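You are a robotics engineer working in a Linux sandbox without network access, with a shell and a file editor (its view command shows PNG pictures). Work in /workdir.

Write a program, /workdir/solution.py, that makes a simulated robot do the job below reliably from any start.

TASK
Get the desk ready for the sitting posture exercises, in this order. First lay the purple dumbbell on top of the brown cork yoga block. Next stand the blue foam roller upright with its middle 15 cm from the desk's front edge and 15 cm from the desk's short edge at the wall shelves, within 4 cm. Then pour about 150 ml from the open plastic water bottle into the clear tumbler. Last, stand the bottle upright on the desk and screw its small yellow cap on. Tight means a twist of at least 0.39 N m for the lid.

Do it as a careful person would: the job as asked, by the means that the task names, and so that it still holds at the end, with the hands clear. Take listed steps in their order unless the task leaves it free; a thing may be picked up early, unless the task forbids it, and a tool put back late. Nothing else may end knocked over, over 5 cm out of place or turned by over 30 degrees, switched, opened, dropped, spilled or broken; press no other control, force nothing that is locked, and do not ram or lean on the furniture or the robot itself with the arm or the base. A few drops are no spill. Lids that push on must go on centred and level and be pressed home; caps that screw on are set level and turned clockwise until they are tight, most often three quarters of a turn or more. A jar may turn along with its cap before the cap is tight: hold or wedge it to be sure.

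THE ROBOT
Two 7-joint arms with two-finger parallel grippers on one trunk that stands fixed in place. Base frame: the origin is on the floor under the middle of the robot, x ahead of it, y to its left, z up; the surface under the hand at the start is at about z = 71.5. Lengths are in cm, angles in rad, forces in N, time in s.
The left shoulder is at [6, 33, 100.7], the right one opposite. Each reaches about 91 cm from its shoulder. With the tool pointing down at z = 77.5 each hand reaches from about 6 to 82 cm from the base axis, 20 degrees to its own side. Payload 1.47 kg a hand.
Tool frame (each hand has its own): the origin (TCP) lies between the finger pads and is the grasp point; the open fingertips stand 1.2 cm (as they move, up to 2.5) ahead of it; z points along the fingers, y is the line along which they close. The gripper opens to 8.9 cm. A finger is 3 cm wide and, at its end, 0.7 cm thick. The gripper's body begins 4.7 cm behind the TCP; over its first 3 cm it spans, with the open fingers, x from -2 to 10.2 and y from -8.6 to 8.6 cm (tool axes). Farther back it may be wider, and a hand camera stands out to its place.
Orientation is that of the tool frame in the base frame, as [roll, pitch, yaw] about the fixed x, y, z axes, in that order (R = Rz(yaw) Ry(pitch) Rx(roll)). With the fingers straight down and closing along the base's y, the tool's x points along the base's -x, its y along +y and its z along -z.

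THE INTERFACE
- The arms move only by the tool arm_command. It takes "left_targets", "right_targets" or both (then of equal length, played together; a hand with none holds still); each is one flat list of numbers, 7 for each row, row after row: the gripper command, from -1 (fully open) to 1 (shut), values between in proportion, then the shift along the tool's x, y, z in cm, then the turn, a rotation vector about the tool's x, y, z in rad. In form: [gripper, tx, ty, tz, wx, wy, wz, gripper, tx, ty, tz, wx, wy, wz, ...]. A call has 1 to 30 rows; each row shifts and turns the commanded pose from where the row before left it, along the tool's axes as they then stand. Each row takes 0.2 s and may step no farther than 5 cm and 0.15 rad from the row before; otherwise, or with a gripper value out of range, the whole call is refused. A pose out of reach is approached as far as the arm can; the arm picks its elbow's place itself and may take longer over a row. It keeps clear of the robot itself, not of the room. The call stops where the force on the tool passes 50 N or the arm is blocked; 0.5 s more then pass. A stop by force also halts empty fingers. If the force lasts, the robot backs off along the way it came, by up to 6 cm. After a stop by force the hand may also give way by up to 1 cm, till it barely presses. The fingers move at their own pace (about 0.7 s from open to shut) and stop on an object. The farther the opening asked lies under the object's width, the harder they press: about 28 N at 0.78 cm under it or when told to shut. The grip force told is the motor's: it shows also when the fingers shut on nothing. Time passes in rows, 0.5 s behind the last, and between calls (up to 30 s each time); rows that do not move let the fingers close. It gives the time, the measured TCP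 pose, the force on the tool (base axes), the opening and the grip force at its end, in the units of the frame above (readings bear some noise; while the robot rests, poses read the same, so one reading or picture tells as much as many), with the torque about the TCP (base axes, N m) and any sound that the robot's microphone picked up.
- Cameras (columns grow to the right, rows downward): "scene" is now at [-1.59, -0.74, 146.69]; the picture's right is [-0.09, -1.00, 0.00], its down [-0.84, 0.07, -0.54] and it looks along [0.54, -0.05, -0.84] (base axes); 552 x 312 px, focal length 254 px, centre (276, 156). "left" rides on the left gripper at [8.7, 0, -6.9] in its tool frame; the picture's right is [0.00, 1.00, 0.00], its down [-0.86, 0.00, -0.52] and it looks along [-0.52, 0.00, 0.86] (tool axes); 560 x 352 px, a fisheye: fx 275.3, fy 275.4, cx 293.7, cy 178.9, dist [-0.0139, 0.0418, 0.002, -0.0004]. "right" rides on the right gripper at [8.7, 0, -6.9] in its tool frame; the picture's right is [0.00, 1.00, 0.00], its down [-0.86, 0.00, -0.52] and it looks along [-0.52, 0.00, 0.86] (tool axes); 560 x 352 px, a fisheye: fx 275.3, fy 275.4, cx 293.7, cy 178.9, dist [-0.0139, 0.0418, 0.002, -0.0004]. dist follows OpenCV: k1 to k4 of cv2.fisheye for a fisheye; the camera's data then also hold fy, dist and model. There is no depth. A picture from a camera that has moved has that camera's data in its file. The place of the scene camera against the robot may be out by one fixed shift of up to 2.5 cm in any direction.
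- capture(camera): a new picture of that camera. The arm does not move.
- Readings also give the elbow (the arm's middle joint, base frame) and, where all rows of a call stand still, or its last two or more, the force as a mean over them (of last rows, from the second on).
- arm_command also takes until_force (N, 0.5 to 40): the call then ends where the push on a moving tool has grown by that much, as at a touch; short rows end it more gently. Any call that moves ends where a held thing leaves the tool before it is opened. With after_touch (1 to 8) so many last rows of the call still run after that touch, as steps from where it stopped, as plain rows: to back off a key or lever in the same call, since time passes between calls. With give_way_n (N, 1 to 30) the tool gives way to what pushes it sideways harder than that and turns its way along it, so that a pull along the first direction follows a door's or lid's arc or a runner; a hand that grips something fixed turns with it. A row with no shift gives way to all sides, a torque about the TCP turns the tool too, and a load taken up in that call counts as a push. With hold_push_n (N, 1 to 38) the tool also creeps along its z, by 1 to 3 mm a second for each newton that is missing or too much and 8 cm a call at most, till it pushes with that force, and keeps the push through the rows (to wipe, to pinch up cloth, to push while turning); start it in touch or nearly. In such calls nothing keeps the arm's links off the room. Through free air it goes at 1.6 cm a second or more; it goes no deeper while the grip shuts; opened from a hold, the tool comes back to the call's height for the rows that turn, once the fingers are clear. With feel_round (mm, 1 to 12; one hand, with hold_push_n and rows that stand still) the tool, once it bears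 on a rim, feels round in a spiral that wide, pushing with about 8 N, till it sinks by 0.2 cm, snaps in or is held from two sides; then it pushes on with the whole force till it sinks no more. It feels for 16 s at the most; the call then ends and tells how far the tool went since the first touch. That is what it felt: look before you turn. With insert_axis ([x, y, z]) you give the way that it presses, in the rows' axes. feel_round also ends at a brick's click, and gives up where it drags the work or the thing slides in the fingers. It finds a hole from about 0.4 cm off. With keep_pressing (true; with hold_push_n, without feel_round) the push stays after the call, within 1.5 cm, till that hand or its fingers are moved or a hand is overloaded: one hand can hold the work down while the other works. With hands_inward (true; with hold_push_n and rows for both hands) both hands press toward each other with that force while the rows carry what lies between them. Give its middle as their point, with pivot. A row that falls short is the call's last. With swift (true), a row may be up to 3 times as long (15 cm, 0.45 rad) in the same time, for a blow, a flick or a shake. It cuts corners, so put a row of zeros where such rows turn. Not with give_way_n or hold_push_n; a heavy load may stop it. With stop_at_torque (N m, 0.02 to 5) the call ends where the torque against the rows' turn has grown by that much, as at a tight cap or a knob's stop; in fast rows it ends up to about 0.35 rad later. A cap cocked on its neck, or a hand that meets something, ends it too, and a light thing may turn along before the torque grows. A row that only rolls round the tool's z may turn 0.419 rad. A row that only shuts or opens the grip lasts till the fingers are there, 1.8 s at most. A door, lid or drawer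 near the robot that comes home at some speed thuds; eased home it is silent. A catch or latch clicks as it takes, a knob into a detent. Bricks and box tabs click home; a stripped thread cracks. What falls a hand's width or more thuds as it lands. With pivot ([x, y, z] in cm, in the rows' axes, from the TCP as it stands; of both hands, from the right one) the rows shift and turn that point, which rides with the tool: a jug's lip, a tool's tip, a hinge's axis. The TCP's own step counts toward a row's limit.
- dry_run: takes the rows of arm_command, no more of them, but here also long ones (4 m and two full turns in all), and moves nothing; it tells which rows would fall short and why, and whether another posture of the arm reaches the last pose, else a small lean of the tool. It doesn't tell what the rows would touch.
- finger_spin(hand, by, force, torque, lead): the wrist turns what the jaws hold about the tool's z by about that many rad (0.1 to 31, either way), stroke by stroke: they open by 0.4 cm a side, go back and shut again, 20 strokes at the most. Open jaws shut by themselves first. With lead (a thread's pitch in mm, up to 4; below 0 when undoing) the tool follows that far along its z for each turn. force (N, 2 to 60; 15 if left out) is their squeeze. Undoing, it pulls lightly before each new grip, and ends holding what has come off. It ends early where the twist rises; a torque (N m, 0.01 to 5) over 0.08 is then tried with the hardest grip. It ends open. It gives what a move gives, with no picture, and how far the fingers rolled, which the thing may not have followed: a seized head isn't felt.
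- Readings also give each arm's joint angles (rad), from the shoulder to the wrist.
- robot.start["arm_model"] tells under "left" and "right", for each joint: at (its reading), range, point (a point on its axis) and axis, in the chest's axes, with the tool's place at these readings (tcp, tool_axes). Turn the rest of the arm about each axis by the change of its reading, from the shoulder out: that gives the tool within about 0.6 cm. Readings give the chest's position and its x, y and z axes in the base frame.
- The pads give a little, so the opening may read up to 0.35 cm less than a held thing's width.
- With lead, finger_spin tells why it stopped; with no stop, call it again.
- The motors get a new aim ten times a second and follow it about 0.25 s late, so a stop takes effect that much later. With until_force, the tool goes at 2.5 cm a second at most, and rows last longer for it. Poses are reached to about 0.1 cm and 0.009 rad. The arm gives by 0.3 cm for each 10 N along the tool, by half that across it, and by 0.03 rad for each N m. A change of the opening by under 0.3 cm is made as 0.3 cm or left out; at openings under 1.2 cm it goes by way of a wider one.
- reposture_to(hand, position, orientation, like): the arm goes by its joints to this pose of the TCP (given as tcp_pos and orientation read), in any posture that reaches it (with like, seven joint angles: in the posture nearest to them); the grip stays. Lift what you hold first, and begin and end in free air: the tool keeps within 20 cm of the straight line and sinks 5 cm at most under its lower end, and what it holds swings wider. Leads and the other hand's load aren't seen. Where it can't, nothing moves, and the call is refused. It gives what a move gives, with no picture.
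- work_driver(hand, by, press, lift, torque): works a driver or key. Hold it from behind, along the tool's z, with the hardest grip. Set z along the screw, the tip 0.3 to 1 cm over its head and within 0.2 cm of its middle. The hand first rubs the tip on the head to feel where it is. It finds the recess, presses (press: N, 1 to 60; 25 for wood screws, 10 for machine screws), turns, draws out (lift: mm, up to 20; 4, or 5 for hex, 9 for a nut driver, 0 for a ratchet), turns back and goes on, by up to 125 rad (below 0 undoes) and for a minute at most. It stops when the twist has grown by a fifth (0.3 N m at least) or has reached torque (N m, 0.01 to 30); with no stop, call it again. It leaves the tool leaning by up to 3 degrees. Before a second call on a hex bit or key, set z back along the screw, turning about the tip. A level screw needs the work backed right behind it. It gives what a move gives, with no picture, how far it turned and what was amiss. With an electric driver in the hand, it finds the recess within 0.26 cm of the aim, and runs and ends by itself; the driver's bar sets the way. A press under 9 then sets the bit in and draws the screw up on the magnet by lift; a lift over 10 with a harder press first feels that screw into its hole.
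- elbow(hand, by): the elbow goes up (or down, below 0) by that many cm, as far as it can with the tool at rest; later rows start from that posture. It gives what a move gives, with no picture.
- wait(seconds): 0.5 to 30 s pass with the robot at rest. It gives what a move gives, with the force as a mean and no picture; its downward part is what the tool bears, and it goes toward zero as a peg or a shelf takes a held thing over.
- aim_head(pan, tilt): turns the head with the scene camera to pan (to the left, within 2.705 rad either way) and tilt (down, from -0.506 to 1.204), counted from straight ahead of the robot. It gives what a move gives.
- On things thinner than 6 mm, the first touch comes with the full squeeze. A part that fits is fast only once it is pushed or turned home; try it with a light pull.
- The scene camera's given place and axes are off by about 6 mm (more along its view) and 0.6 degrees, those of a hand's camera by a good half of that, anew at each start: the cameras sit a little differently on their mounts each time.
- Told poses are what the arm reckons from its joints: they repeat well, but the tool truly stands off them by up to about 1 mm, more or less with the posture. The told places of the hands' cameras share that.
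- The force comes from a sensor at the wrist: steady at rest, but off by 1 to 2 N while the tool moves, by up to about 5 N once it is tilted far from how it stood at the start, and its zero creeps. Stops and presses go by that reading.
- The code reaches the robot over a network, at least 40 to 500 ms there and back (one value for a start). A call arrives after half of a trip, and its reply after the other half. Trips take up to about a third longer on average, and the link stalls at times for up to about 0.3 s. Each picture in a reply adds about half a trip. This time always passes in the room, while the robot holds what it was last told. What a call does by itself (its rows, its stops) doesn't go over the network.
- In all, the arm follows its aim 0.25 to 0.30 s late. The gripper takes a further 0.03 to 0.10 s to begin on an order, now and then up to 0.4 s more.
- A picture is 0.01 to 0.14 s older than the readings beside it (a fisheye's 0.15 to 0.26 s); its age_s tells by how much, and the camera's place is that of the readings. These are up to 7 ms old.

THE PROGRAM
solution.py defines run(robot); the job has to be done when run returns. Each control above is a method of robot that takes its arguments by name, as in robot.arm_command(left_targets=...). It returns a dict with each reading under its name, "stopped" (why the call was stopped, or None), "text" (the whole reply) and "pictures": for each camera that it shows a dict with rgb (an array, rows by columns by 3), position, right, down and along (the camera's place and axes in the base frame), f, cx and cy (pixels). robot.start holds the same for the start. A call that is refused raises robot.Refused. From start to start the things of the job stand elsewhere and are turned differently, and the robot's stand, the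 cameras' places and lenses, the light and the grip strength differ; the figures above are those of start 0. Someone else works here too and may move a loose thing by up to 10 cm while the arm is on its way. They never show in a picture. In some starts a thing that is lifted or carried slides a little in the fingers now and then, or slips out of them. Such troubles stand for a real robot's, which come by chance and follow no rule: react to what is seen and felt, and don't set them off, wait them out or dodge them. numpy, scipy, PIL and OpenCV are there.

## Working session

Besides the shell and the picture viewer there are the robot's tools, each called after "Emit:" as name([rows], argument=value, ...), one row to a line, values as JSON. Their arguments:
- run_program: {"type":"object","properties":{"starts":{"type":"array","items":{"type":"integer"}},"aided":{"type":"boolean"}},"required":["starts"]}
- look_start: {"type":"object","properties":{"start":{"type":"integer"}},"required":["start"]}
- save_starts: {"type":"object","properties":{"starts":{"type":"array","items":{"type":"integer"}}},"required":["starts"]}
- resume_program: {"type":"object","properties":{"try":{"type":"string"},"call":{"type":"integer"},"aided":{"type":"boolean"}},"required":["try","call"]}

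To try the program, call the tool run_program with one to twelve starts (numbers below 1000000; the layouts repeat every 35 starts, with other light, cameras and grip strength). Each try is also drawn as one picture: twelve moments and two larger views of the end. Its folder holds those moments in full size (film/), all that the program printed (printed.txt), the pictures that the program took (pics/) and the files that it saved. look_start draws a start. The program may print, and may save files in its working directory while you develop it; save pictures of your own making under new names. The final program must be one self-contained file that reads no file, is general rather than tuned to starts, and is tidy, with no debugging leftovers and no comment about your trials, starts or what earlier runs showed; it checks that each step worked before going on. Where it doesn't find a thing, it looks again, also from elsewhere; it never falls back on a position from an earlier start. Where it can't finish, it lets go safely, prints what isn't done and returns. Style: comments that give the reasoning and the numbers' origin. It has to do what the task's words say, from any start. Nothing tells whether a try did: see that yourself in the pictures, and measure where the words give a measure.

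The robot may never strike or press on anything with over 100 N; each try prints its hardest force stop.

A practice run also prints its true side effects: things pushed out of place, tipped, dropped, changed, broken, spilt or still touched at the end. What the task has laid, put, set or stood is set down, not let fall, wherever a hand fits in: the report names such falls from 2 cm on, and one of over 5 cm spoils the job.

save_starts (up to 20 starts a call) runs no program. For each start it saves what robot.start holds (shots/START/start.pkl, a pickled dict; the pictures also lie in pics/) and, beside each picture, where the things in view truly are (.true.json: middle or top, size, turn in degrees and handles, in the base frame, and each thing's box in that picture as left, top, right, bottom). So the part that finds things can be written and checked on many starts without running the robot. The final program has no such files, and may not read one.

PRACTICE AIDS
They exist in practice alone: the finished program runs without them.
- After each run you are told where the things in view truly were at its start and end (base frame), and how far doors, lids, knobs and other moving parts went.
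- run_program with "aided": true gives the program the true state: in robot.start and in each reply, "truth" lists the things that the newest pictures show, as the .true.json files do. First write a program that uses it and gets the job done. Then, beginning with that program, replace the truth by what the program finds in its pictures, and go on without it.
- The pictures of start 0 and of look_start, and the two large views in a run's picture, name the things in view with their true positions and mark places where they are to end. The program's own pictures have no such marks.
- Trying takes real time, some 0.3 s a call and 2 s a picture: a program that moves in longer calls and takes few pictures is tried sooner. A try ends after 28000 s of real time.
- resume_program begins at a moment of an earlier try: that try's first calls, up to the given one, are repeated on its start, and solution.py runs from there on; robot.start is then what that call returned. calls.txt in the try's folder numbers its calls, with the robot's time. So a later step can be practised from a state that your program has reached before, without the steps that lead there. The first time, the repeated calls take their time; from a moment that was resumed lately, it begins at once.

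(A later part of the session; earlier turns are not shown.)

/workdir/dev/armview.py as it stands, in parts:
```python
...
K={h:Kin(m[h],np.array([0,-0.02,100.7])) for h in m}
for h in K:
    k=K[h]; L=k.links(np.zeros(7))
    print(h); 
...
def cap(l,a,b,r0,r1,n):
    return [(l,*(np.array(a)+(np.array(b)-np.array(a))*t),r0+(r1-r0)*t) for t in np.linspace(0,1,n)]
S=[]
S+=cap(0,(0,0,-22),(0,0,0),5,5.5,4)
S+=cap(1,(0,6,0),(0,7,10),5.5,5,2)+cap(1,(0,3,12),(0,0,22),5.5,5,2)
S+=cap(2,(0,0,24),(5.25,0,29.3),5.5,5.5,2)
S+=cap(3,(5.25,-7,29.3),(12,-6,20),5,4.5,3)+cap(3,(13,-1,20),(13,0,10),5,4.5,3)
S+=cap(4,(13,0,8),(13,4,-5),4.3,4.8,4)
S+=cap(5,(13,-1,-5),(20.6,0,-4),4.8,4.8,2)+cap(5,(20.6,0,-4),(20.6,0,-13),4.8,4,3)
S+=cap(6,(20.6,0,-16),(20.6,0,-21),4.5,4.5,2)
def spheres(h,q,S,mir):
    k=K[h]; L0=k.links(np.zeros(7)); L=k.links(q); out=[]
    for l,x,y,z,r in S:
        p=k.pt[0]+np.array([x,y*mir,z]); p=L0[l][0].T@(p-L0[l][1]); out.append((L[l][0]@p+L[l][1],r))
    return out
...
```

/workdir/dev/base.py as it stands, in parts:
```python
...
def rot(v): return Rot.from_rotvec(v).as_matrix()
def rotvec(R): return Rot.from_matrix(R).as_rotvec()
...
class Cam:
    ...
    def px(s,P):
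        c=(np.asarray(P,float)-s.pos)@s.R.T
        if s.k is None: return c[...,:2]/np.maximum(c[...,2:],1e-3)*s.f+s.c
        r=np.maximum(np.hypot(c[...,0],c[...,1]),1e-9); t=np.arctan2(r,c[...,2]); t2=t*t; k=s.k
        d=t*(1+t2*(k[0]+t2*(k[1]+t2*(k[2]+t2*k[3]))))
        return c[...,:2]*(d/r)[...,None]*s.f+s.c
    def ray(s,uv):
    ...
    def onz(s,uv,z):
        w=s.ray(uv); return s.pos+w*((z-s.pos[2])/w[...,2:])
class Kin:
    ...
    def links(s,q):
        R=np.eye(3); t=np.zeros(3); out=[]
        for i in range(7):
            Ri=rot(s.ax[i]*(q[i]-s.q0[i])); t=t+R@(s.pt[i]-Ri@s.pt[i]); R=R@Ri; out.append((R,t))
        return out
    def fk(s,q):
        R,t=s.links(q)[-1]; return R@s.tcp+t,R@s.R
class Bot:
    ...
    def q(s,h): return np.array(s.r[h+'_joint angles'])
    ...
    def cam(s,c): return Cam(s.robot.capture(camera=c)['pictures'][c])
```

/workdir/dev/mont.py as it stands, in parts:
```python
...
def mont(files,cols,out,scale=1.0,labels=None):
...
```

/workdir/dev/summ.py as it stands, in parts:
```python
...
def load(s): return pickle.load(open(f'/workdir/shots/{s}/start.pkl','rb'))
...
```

View /workdir/tmp/a.png

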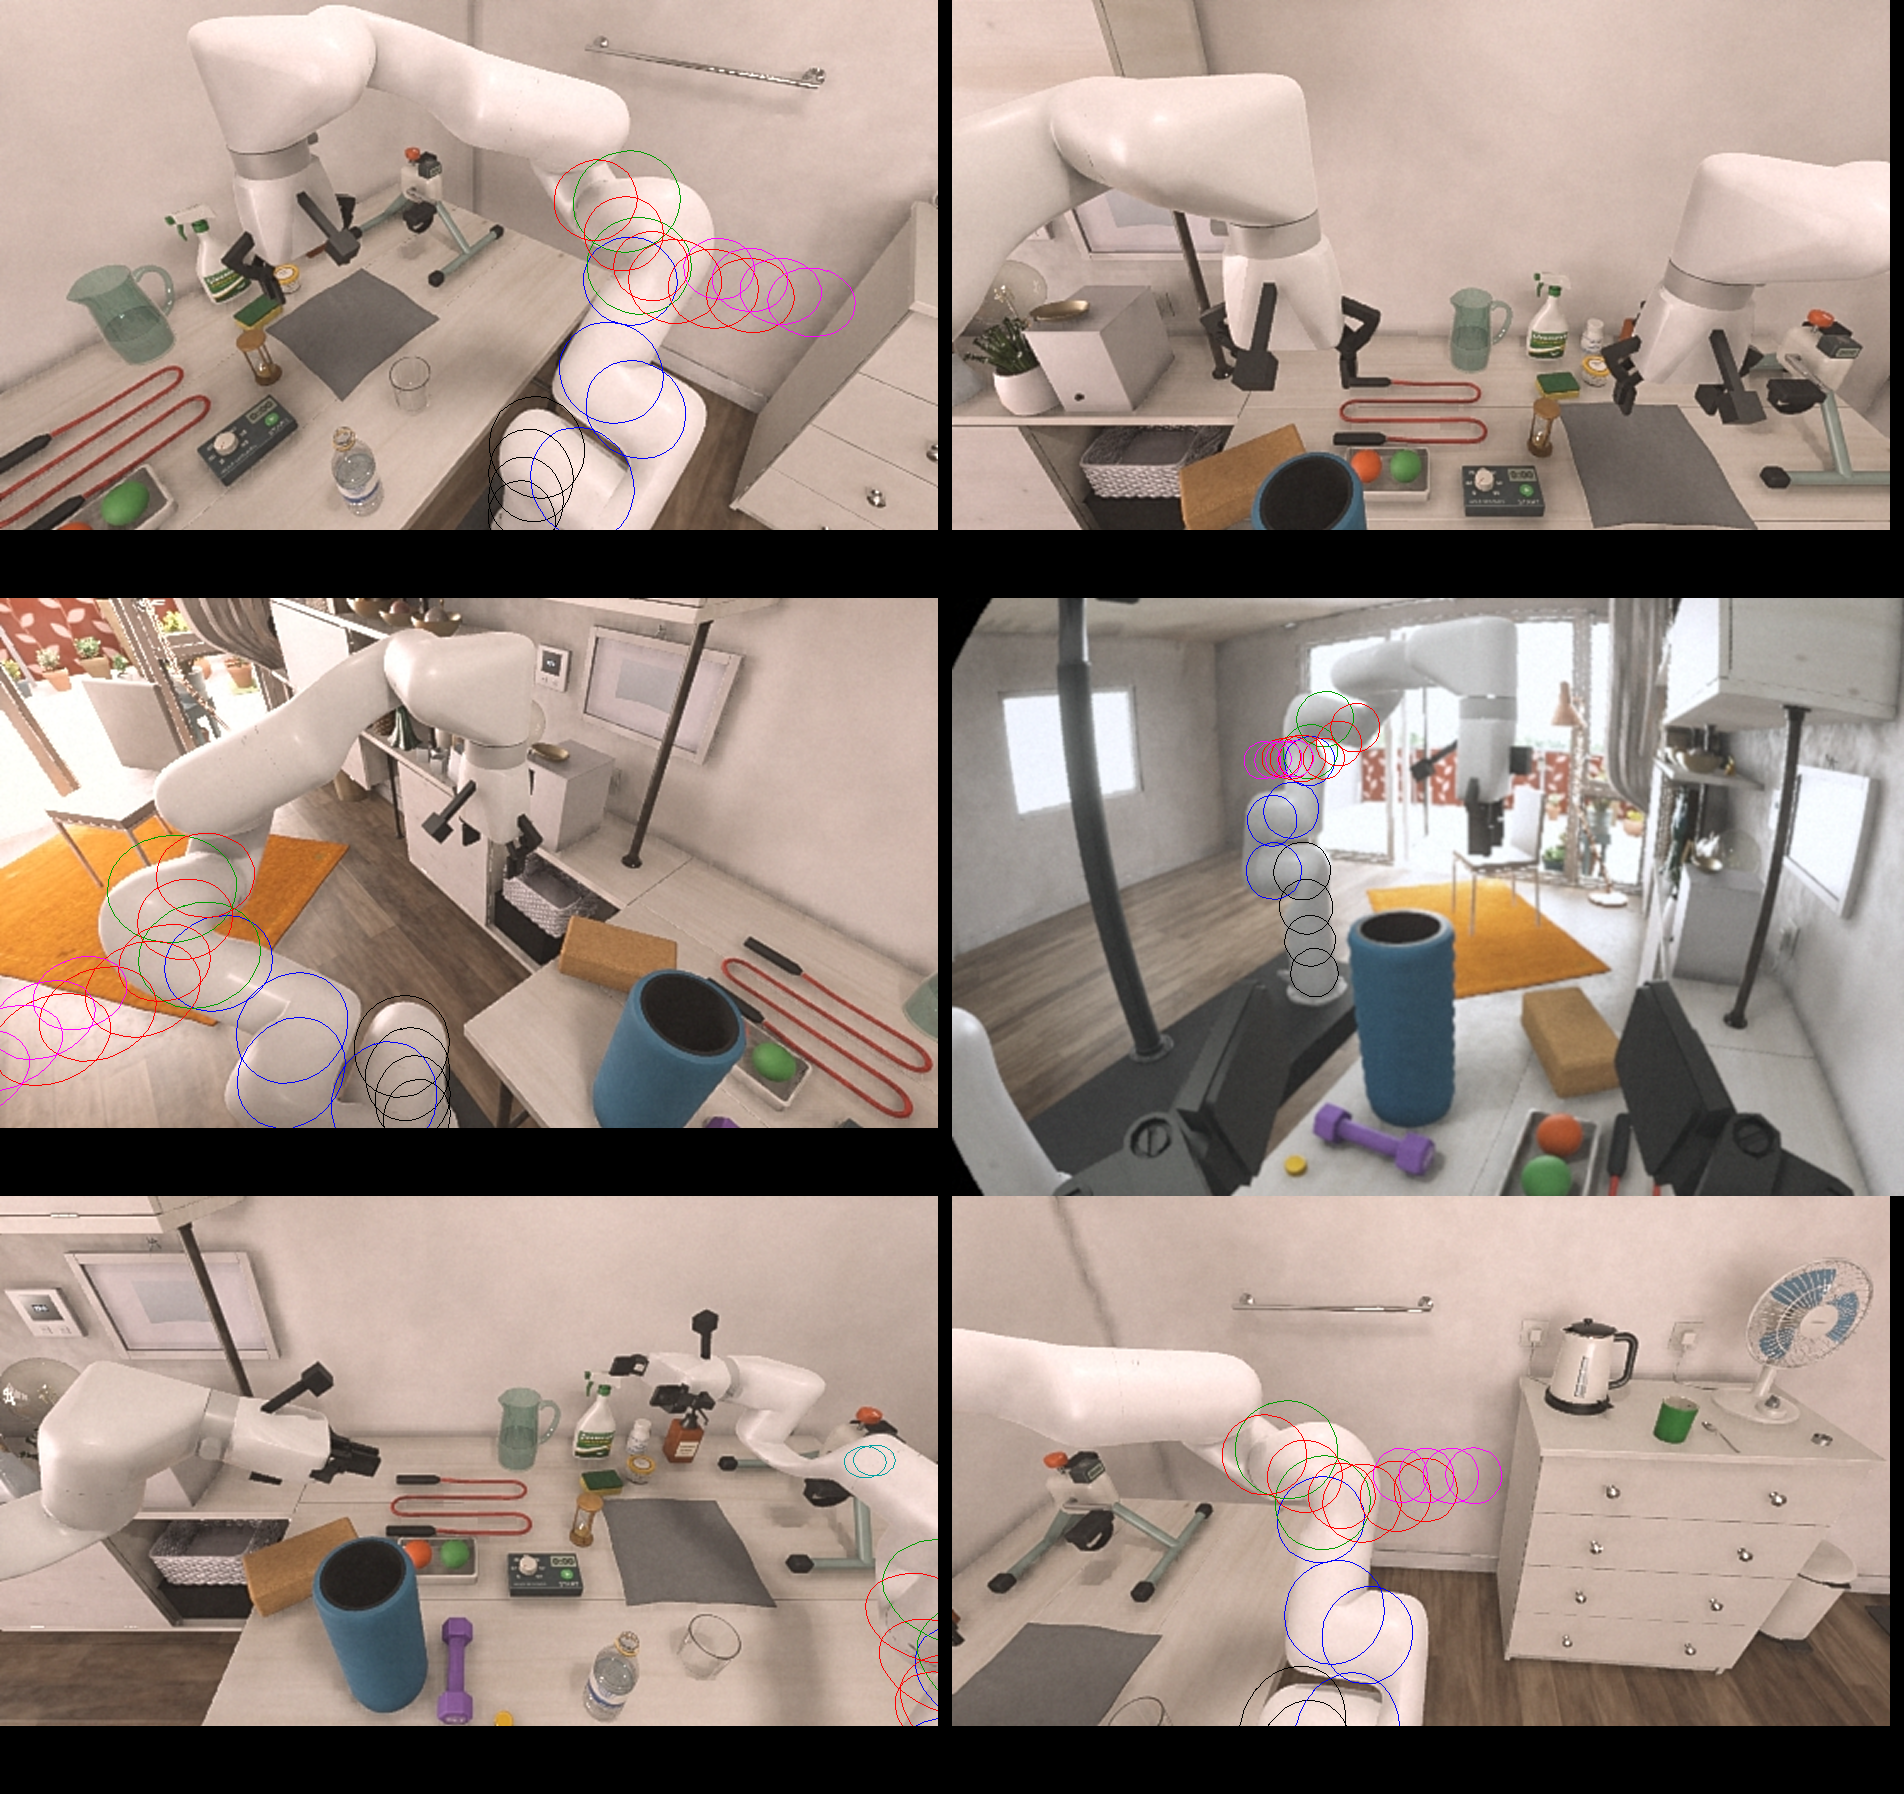

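```bash
cd /workdir; python3 - <<'E'
import re
s=open('dev/armview.py').read()
a=s.index('S=[]'); b=s.index('def spheres')
s=s[:a]+'''S=[]
S+=cap(0,(0,0,-22),(0,0,0),5,5.5,4)
S+=cap(1,(0,9,0),(0,9,10),5,5,2)+cap(1,(0,1,12),(0,0,22),5,4.5,2)
S+=cap(2,(0,0,24),(5.25,0,29.3),5,5,2)
S+=cap(3,(5.25,-8,29.3),(-1.5,-8,39),4.5,4.5,3)+cap(3,(-2.5,-1,40),(-2.5,0,49),4.8,4.3,3)
S+=cap(4,(-2.5,0,51),(-2.5,6,63.5),4.3,4,4)
S+=cap(5,(-2.5,-1,63.5),(-10.1,0,62),4.6,4.6,2)+cap(5,(-10.1,0,66),(-10.1,0,72),4.6,4,2)
S+=cap(6,(-10.1,0,76),(-10.1,0,81),4.5,4.5,2)
'''+s[b:]
s=s.replace("for h in K:\n    k=K[h]; L=k.links(np.zeros(7))","for h in []:\n    k=K[h]; L=k.links(np.zeros(7))")
open('dev/armview.py','w').write(s)
E
python3 dev/armview.py
```

```text
(no output)
```

View /workdir/tmp/a.png

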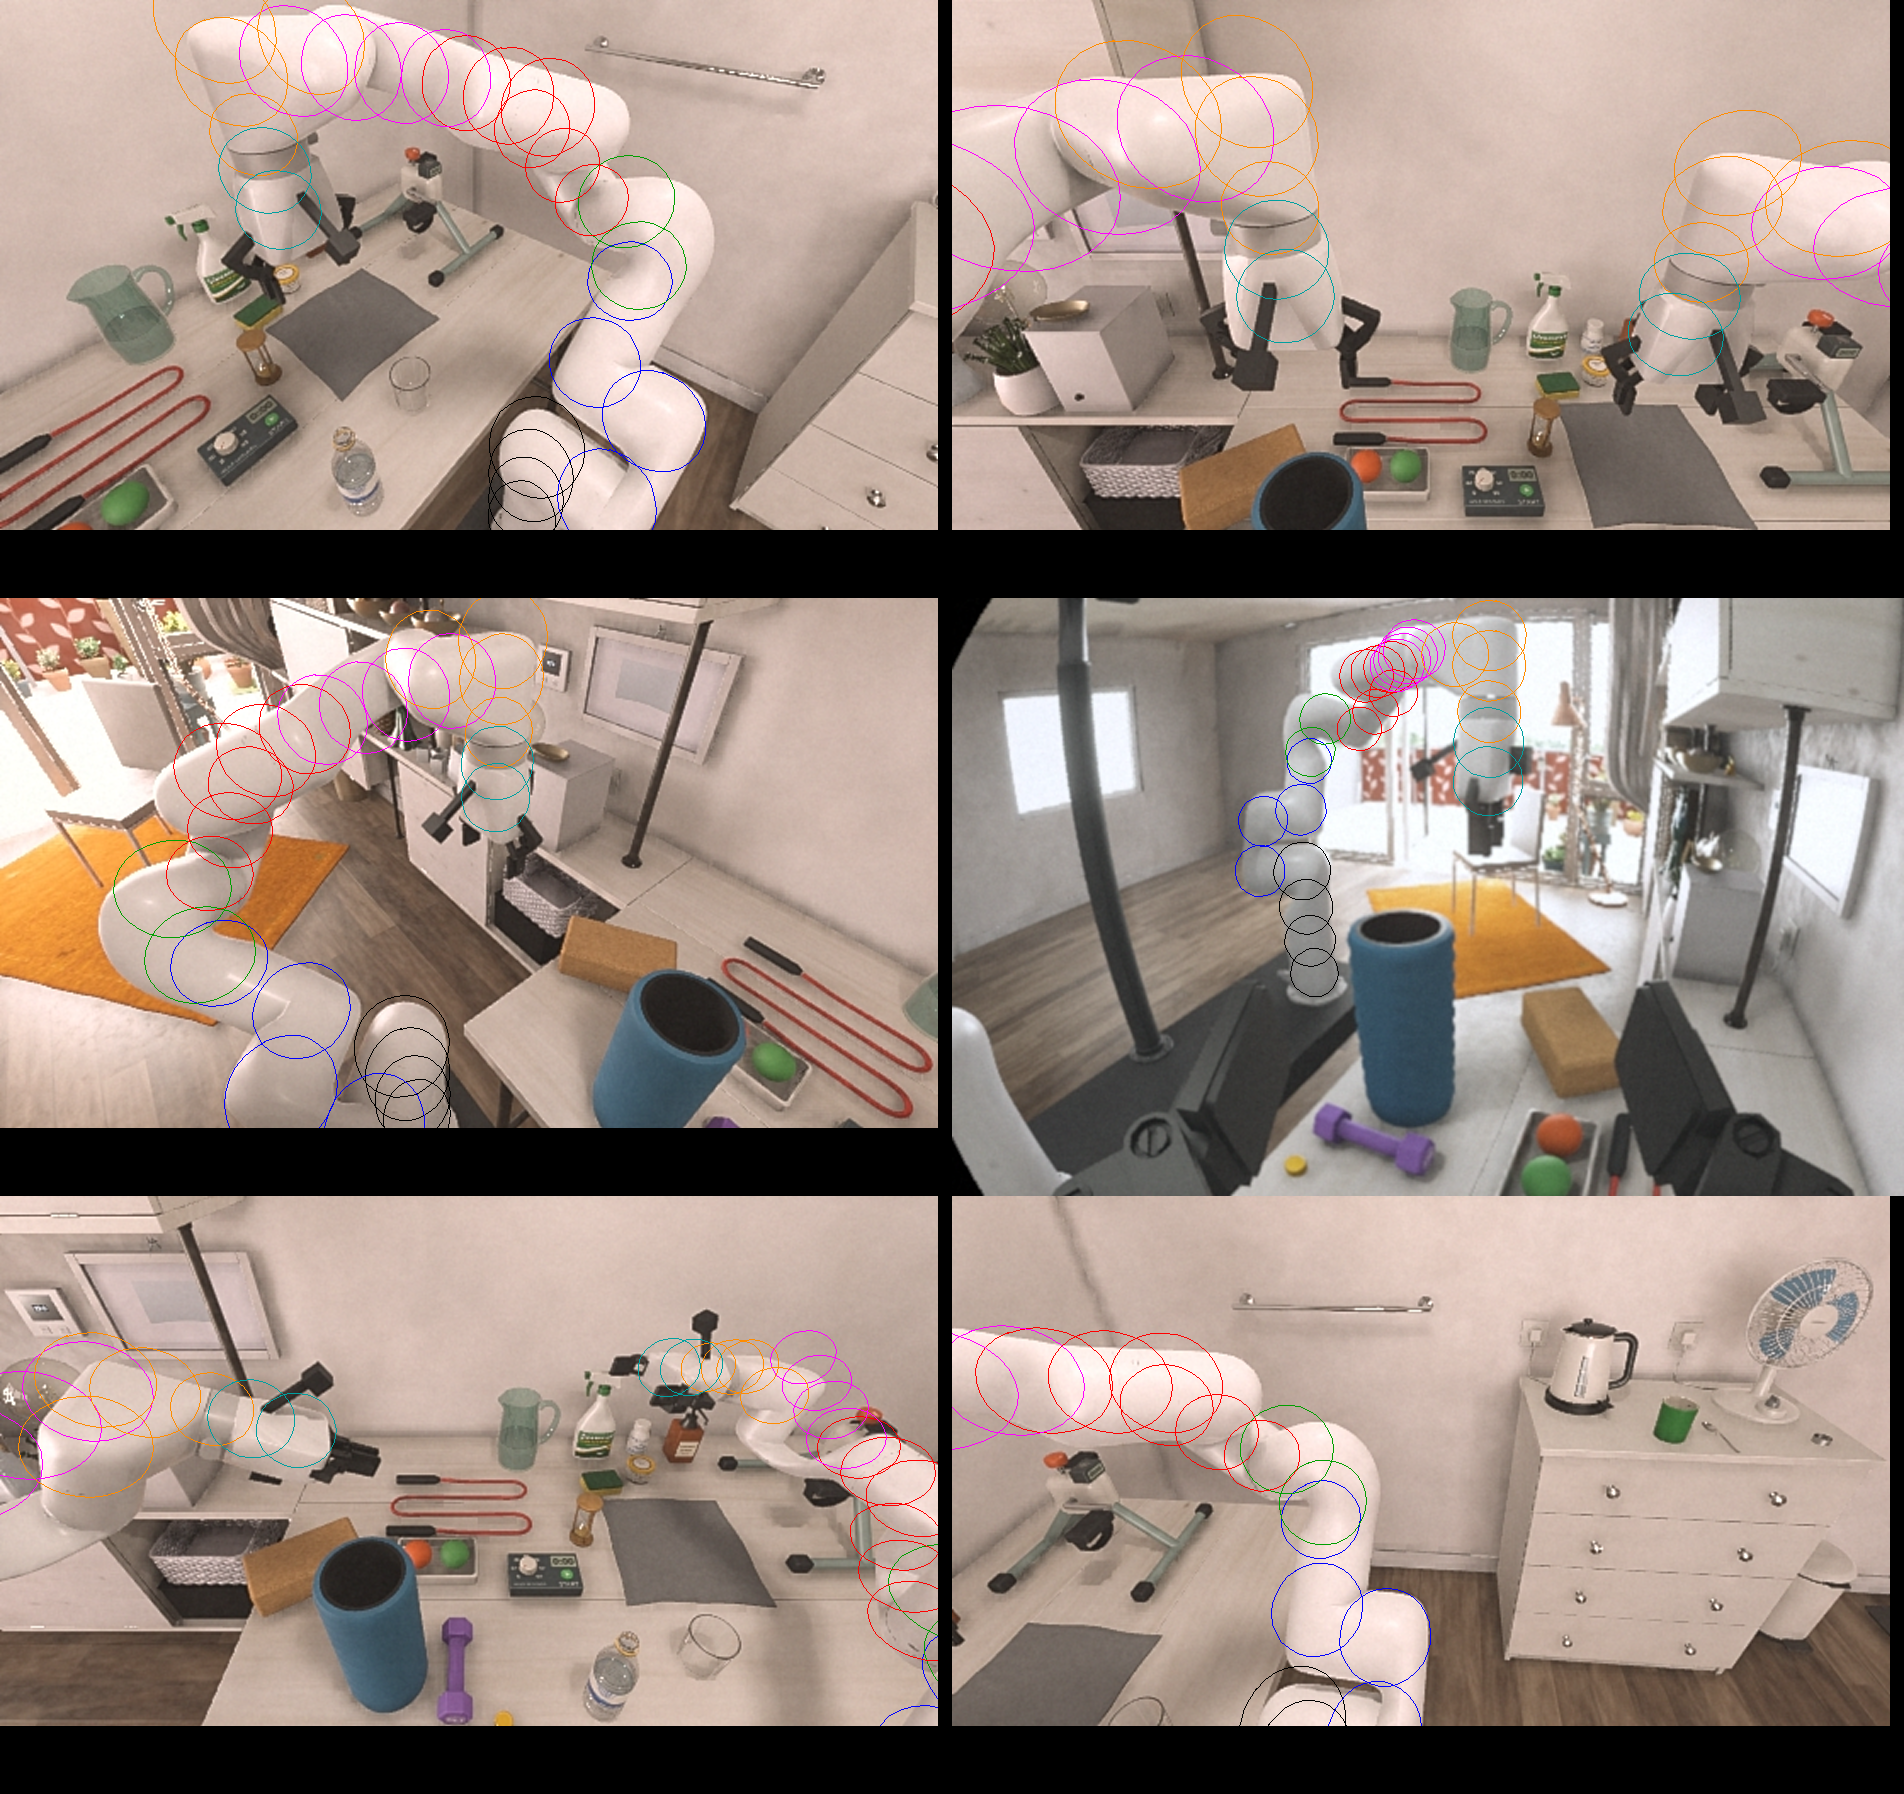

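```bash
cd /workdir; cat > dev/t1.py <<'E'
import sys,pickle; sys.path.insert(0,'/workdir/dev')
from base import *
log,m=pickle.load(open('/workdir/runs/005_start0/log.pkl','rb'))
K={h:Kin(m[h],np.array([0,-0.02,100.7])) for h in m}
def jac(k,q):
    L=k.links(q); p,R=k.fk(q); J=np.zeros((6,7))
    for i in range(7):
        a=L[i][0]@k.ax[i]; o=L[i][0]@k.pt[i]+L[i][1]; J[:3,i]=np.cross(a,p-o); J[3:,i]=a
    return p,R,J
def track(k,q,q1,W=np.ones(7)):
    p0,R0=k.fk(q); p1,R1=k.fk(q1); w=rotvec(R1@R0.T); q=q.copy()
    for t in np.linspace(0,1,40):
        for _ in range(2):
            p,R,J=jac(k,q); e=np.r_[p0+(p1-p0)*t-p,rotvec(rot(w*t)@R0@R.T)]
            q+=W*(J.T@np.linalg.solve((J*W)@J.T+1e-6*np.eye(6),e))
    return q
np.set_printoptions(precision=3,suppress=True)
for h,i in (('left',2),('right',3)):
    qs=[np.array(m[h]['at'])]
    for l in log:
        if np.abs(l[i]-qs[-1]).max()>0.02: qs.append(l[i])
    for a,b in zip(qs,qs[1:]): print(h,b,track(K[h],a,b)-b)
# room measures
C=[Cam(l[1]) for l in log]
def tri(obs):
    A=np.zeros((3,3));b=np.zeros(3)
    for i,uv in obs:
        d=C[i].ray(np.array(uv)); M=np.eye(3)-np.outer(d,d); A+=M; b+=M@C[i].pos
    return np.linalg.solve(A,b)
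print('corner',C[5].onz(np.array([(1383-1232)/1.1,(570-387)/1.1]),71.5),C[5].onz(np.array([(1830-1232)/1.1,(570-387)/1.1]),71.5),C[5].onz(np.array([(1412-1232)/1.1,(432-387)/1.1]),71.5))
print('post foot',tri([(7,(632/1.7,(862-598)/1.7)),(12,((1736-952)/1.7,(1022-598)/1.7))]))
print('post top',tri([(7,(704/1.7,(622-598)/1.7)),(12,((1794-952)/1.7,(710-598)/1.7))]))
print('box foot front right',C[2].onz(np.array([(1133-952)/1.7,411/1.7]),71.5),'cabinet front',C[2].onz(np.array([(1200-952)/1.7,424/1.7]),71.5))
print('cab corner',tri([(6,(305/1.1,(888-774)/1.1)),(12,((1640-952)/1.7,(725-598)/1.7))]))
print('wall',C[2].onz(np.array([(1400-952)/1.7,335/1.7]),71.5))
print('jug',C[2].onz(np.array([(1472-952)/1.7,362/1.7]),71.5), 'pedal foot',C[2].onz(np.array([(1775-952)/1.7,478/1.7]),73))
E
python3 dev/t1.py
```

```text
left [ 0.913 -0.251 -0.264  1.552 -0.068  1.833 -2.503] [ 0.006 -0.    -0.005 -0.    -0.001  0.     0.001]
left [ 0.86  -1.056 -0.614  2.131 -0.564  1.918 -2.827] [-0.171  0.095  0.034  0.016  0.078 -0.082 -0.122]
left [ 1.215 -0.407 -0.789  1.859 -0.286  1.576 -2.676] [ 0.023 -0.009 -0.014 -0.001 -0.01   0.004  0.01 ]
left [ 0.866 -0.67  -0.621  2.377  0.679  0.833 -1.37 ] [-0.017  0.008  0.012 -0.002  0.015  0.008 -0.011]
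right [ 1.508 -0.782 -0.778  1.874 -0.541  1.84  -2.405] [ 0.01  -0.006 -0.002 -0.001 -0.006  0.005  0.006]
right [ 1.182 -0.791 -1.129  1.936  0.319  1.44  -1.449] [ 0.001 -0.001  0.     0.    -0.001 -0.     0.001]
right [ 2.222 -1.274 -1.634  1.19   0.489  1.674 -1.501] [ 0.     0.004 -0.006 -0.     0.006  0.002 -0.003]
corner [21.815 42.552 71.5  ] [ 21.976 -81.96   71.5  ] [71.943 42.603 71.5  ]
post foot [92.005 53.754 71.538]
post top [ 91.18   53.533 133.019]
box foot front right [75.749 69.153 71.5  ] cabinet front [71.861 51.329 71.5  ]
cab corner [ 65.077  41.619 133.166]
wall [105.094   6.351  71.5  ]
jug [ 93.134 -13.984  71.5  ] pedal foot [ 57.067 -70.873  73.   ]
```

```bash
cd /workdir; cat > dev/t2.py <<'E'
import sys,pickle; sys.path.insert(0,'/workdir/dev')
from base import *; from summ import *; from mont import *
def rect(cam,z,x0,x1,y0,y1,res):
    X,Y=np.meshgrid(np.arange(x1,x0,-res),np.arange(y1,y0,-res),indexing='ij')
    uv=cam.px(np.stack([X,Y,np.full_like(X,z)],-1)).astype(np.float32)
    return cv2.remap(cam.rgb[...,::-1],uv[...,0],uv[...,1],cv2.INTER_CUBIC)
ims=[]
for s in (13,4,0):
  d=load(s)
  for c in ('left','scene'):
    im=rect(Cam(d['pictures'][c]),71.5,15,65,5,55,0.1)
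    for x in (20,22,24,26): cv2.line(im,(0,int((65-x)*10)),(160,int((65-x)*10)),(0,0,255),1)
    for y in (41,43,45,47): cv2.line(im,(int((55-y)*10),300),(int((55-y)*10),500),(255,0,0),1)
    ims.append(im)
mont(ims[0::2]+ims[1::2],3,'/workdir/tmp/a.png')
E
python3 dev/t2.py
```

```text
(no output)
```

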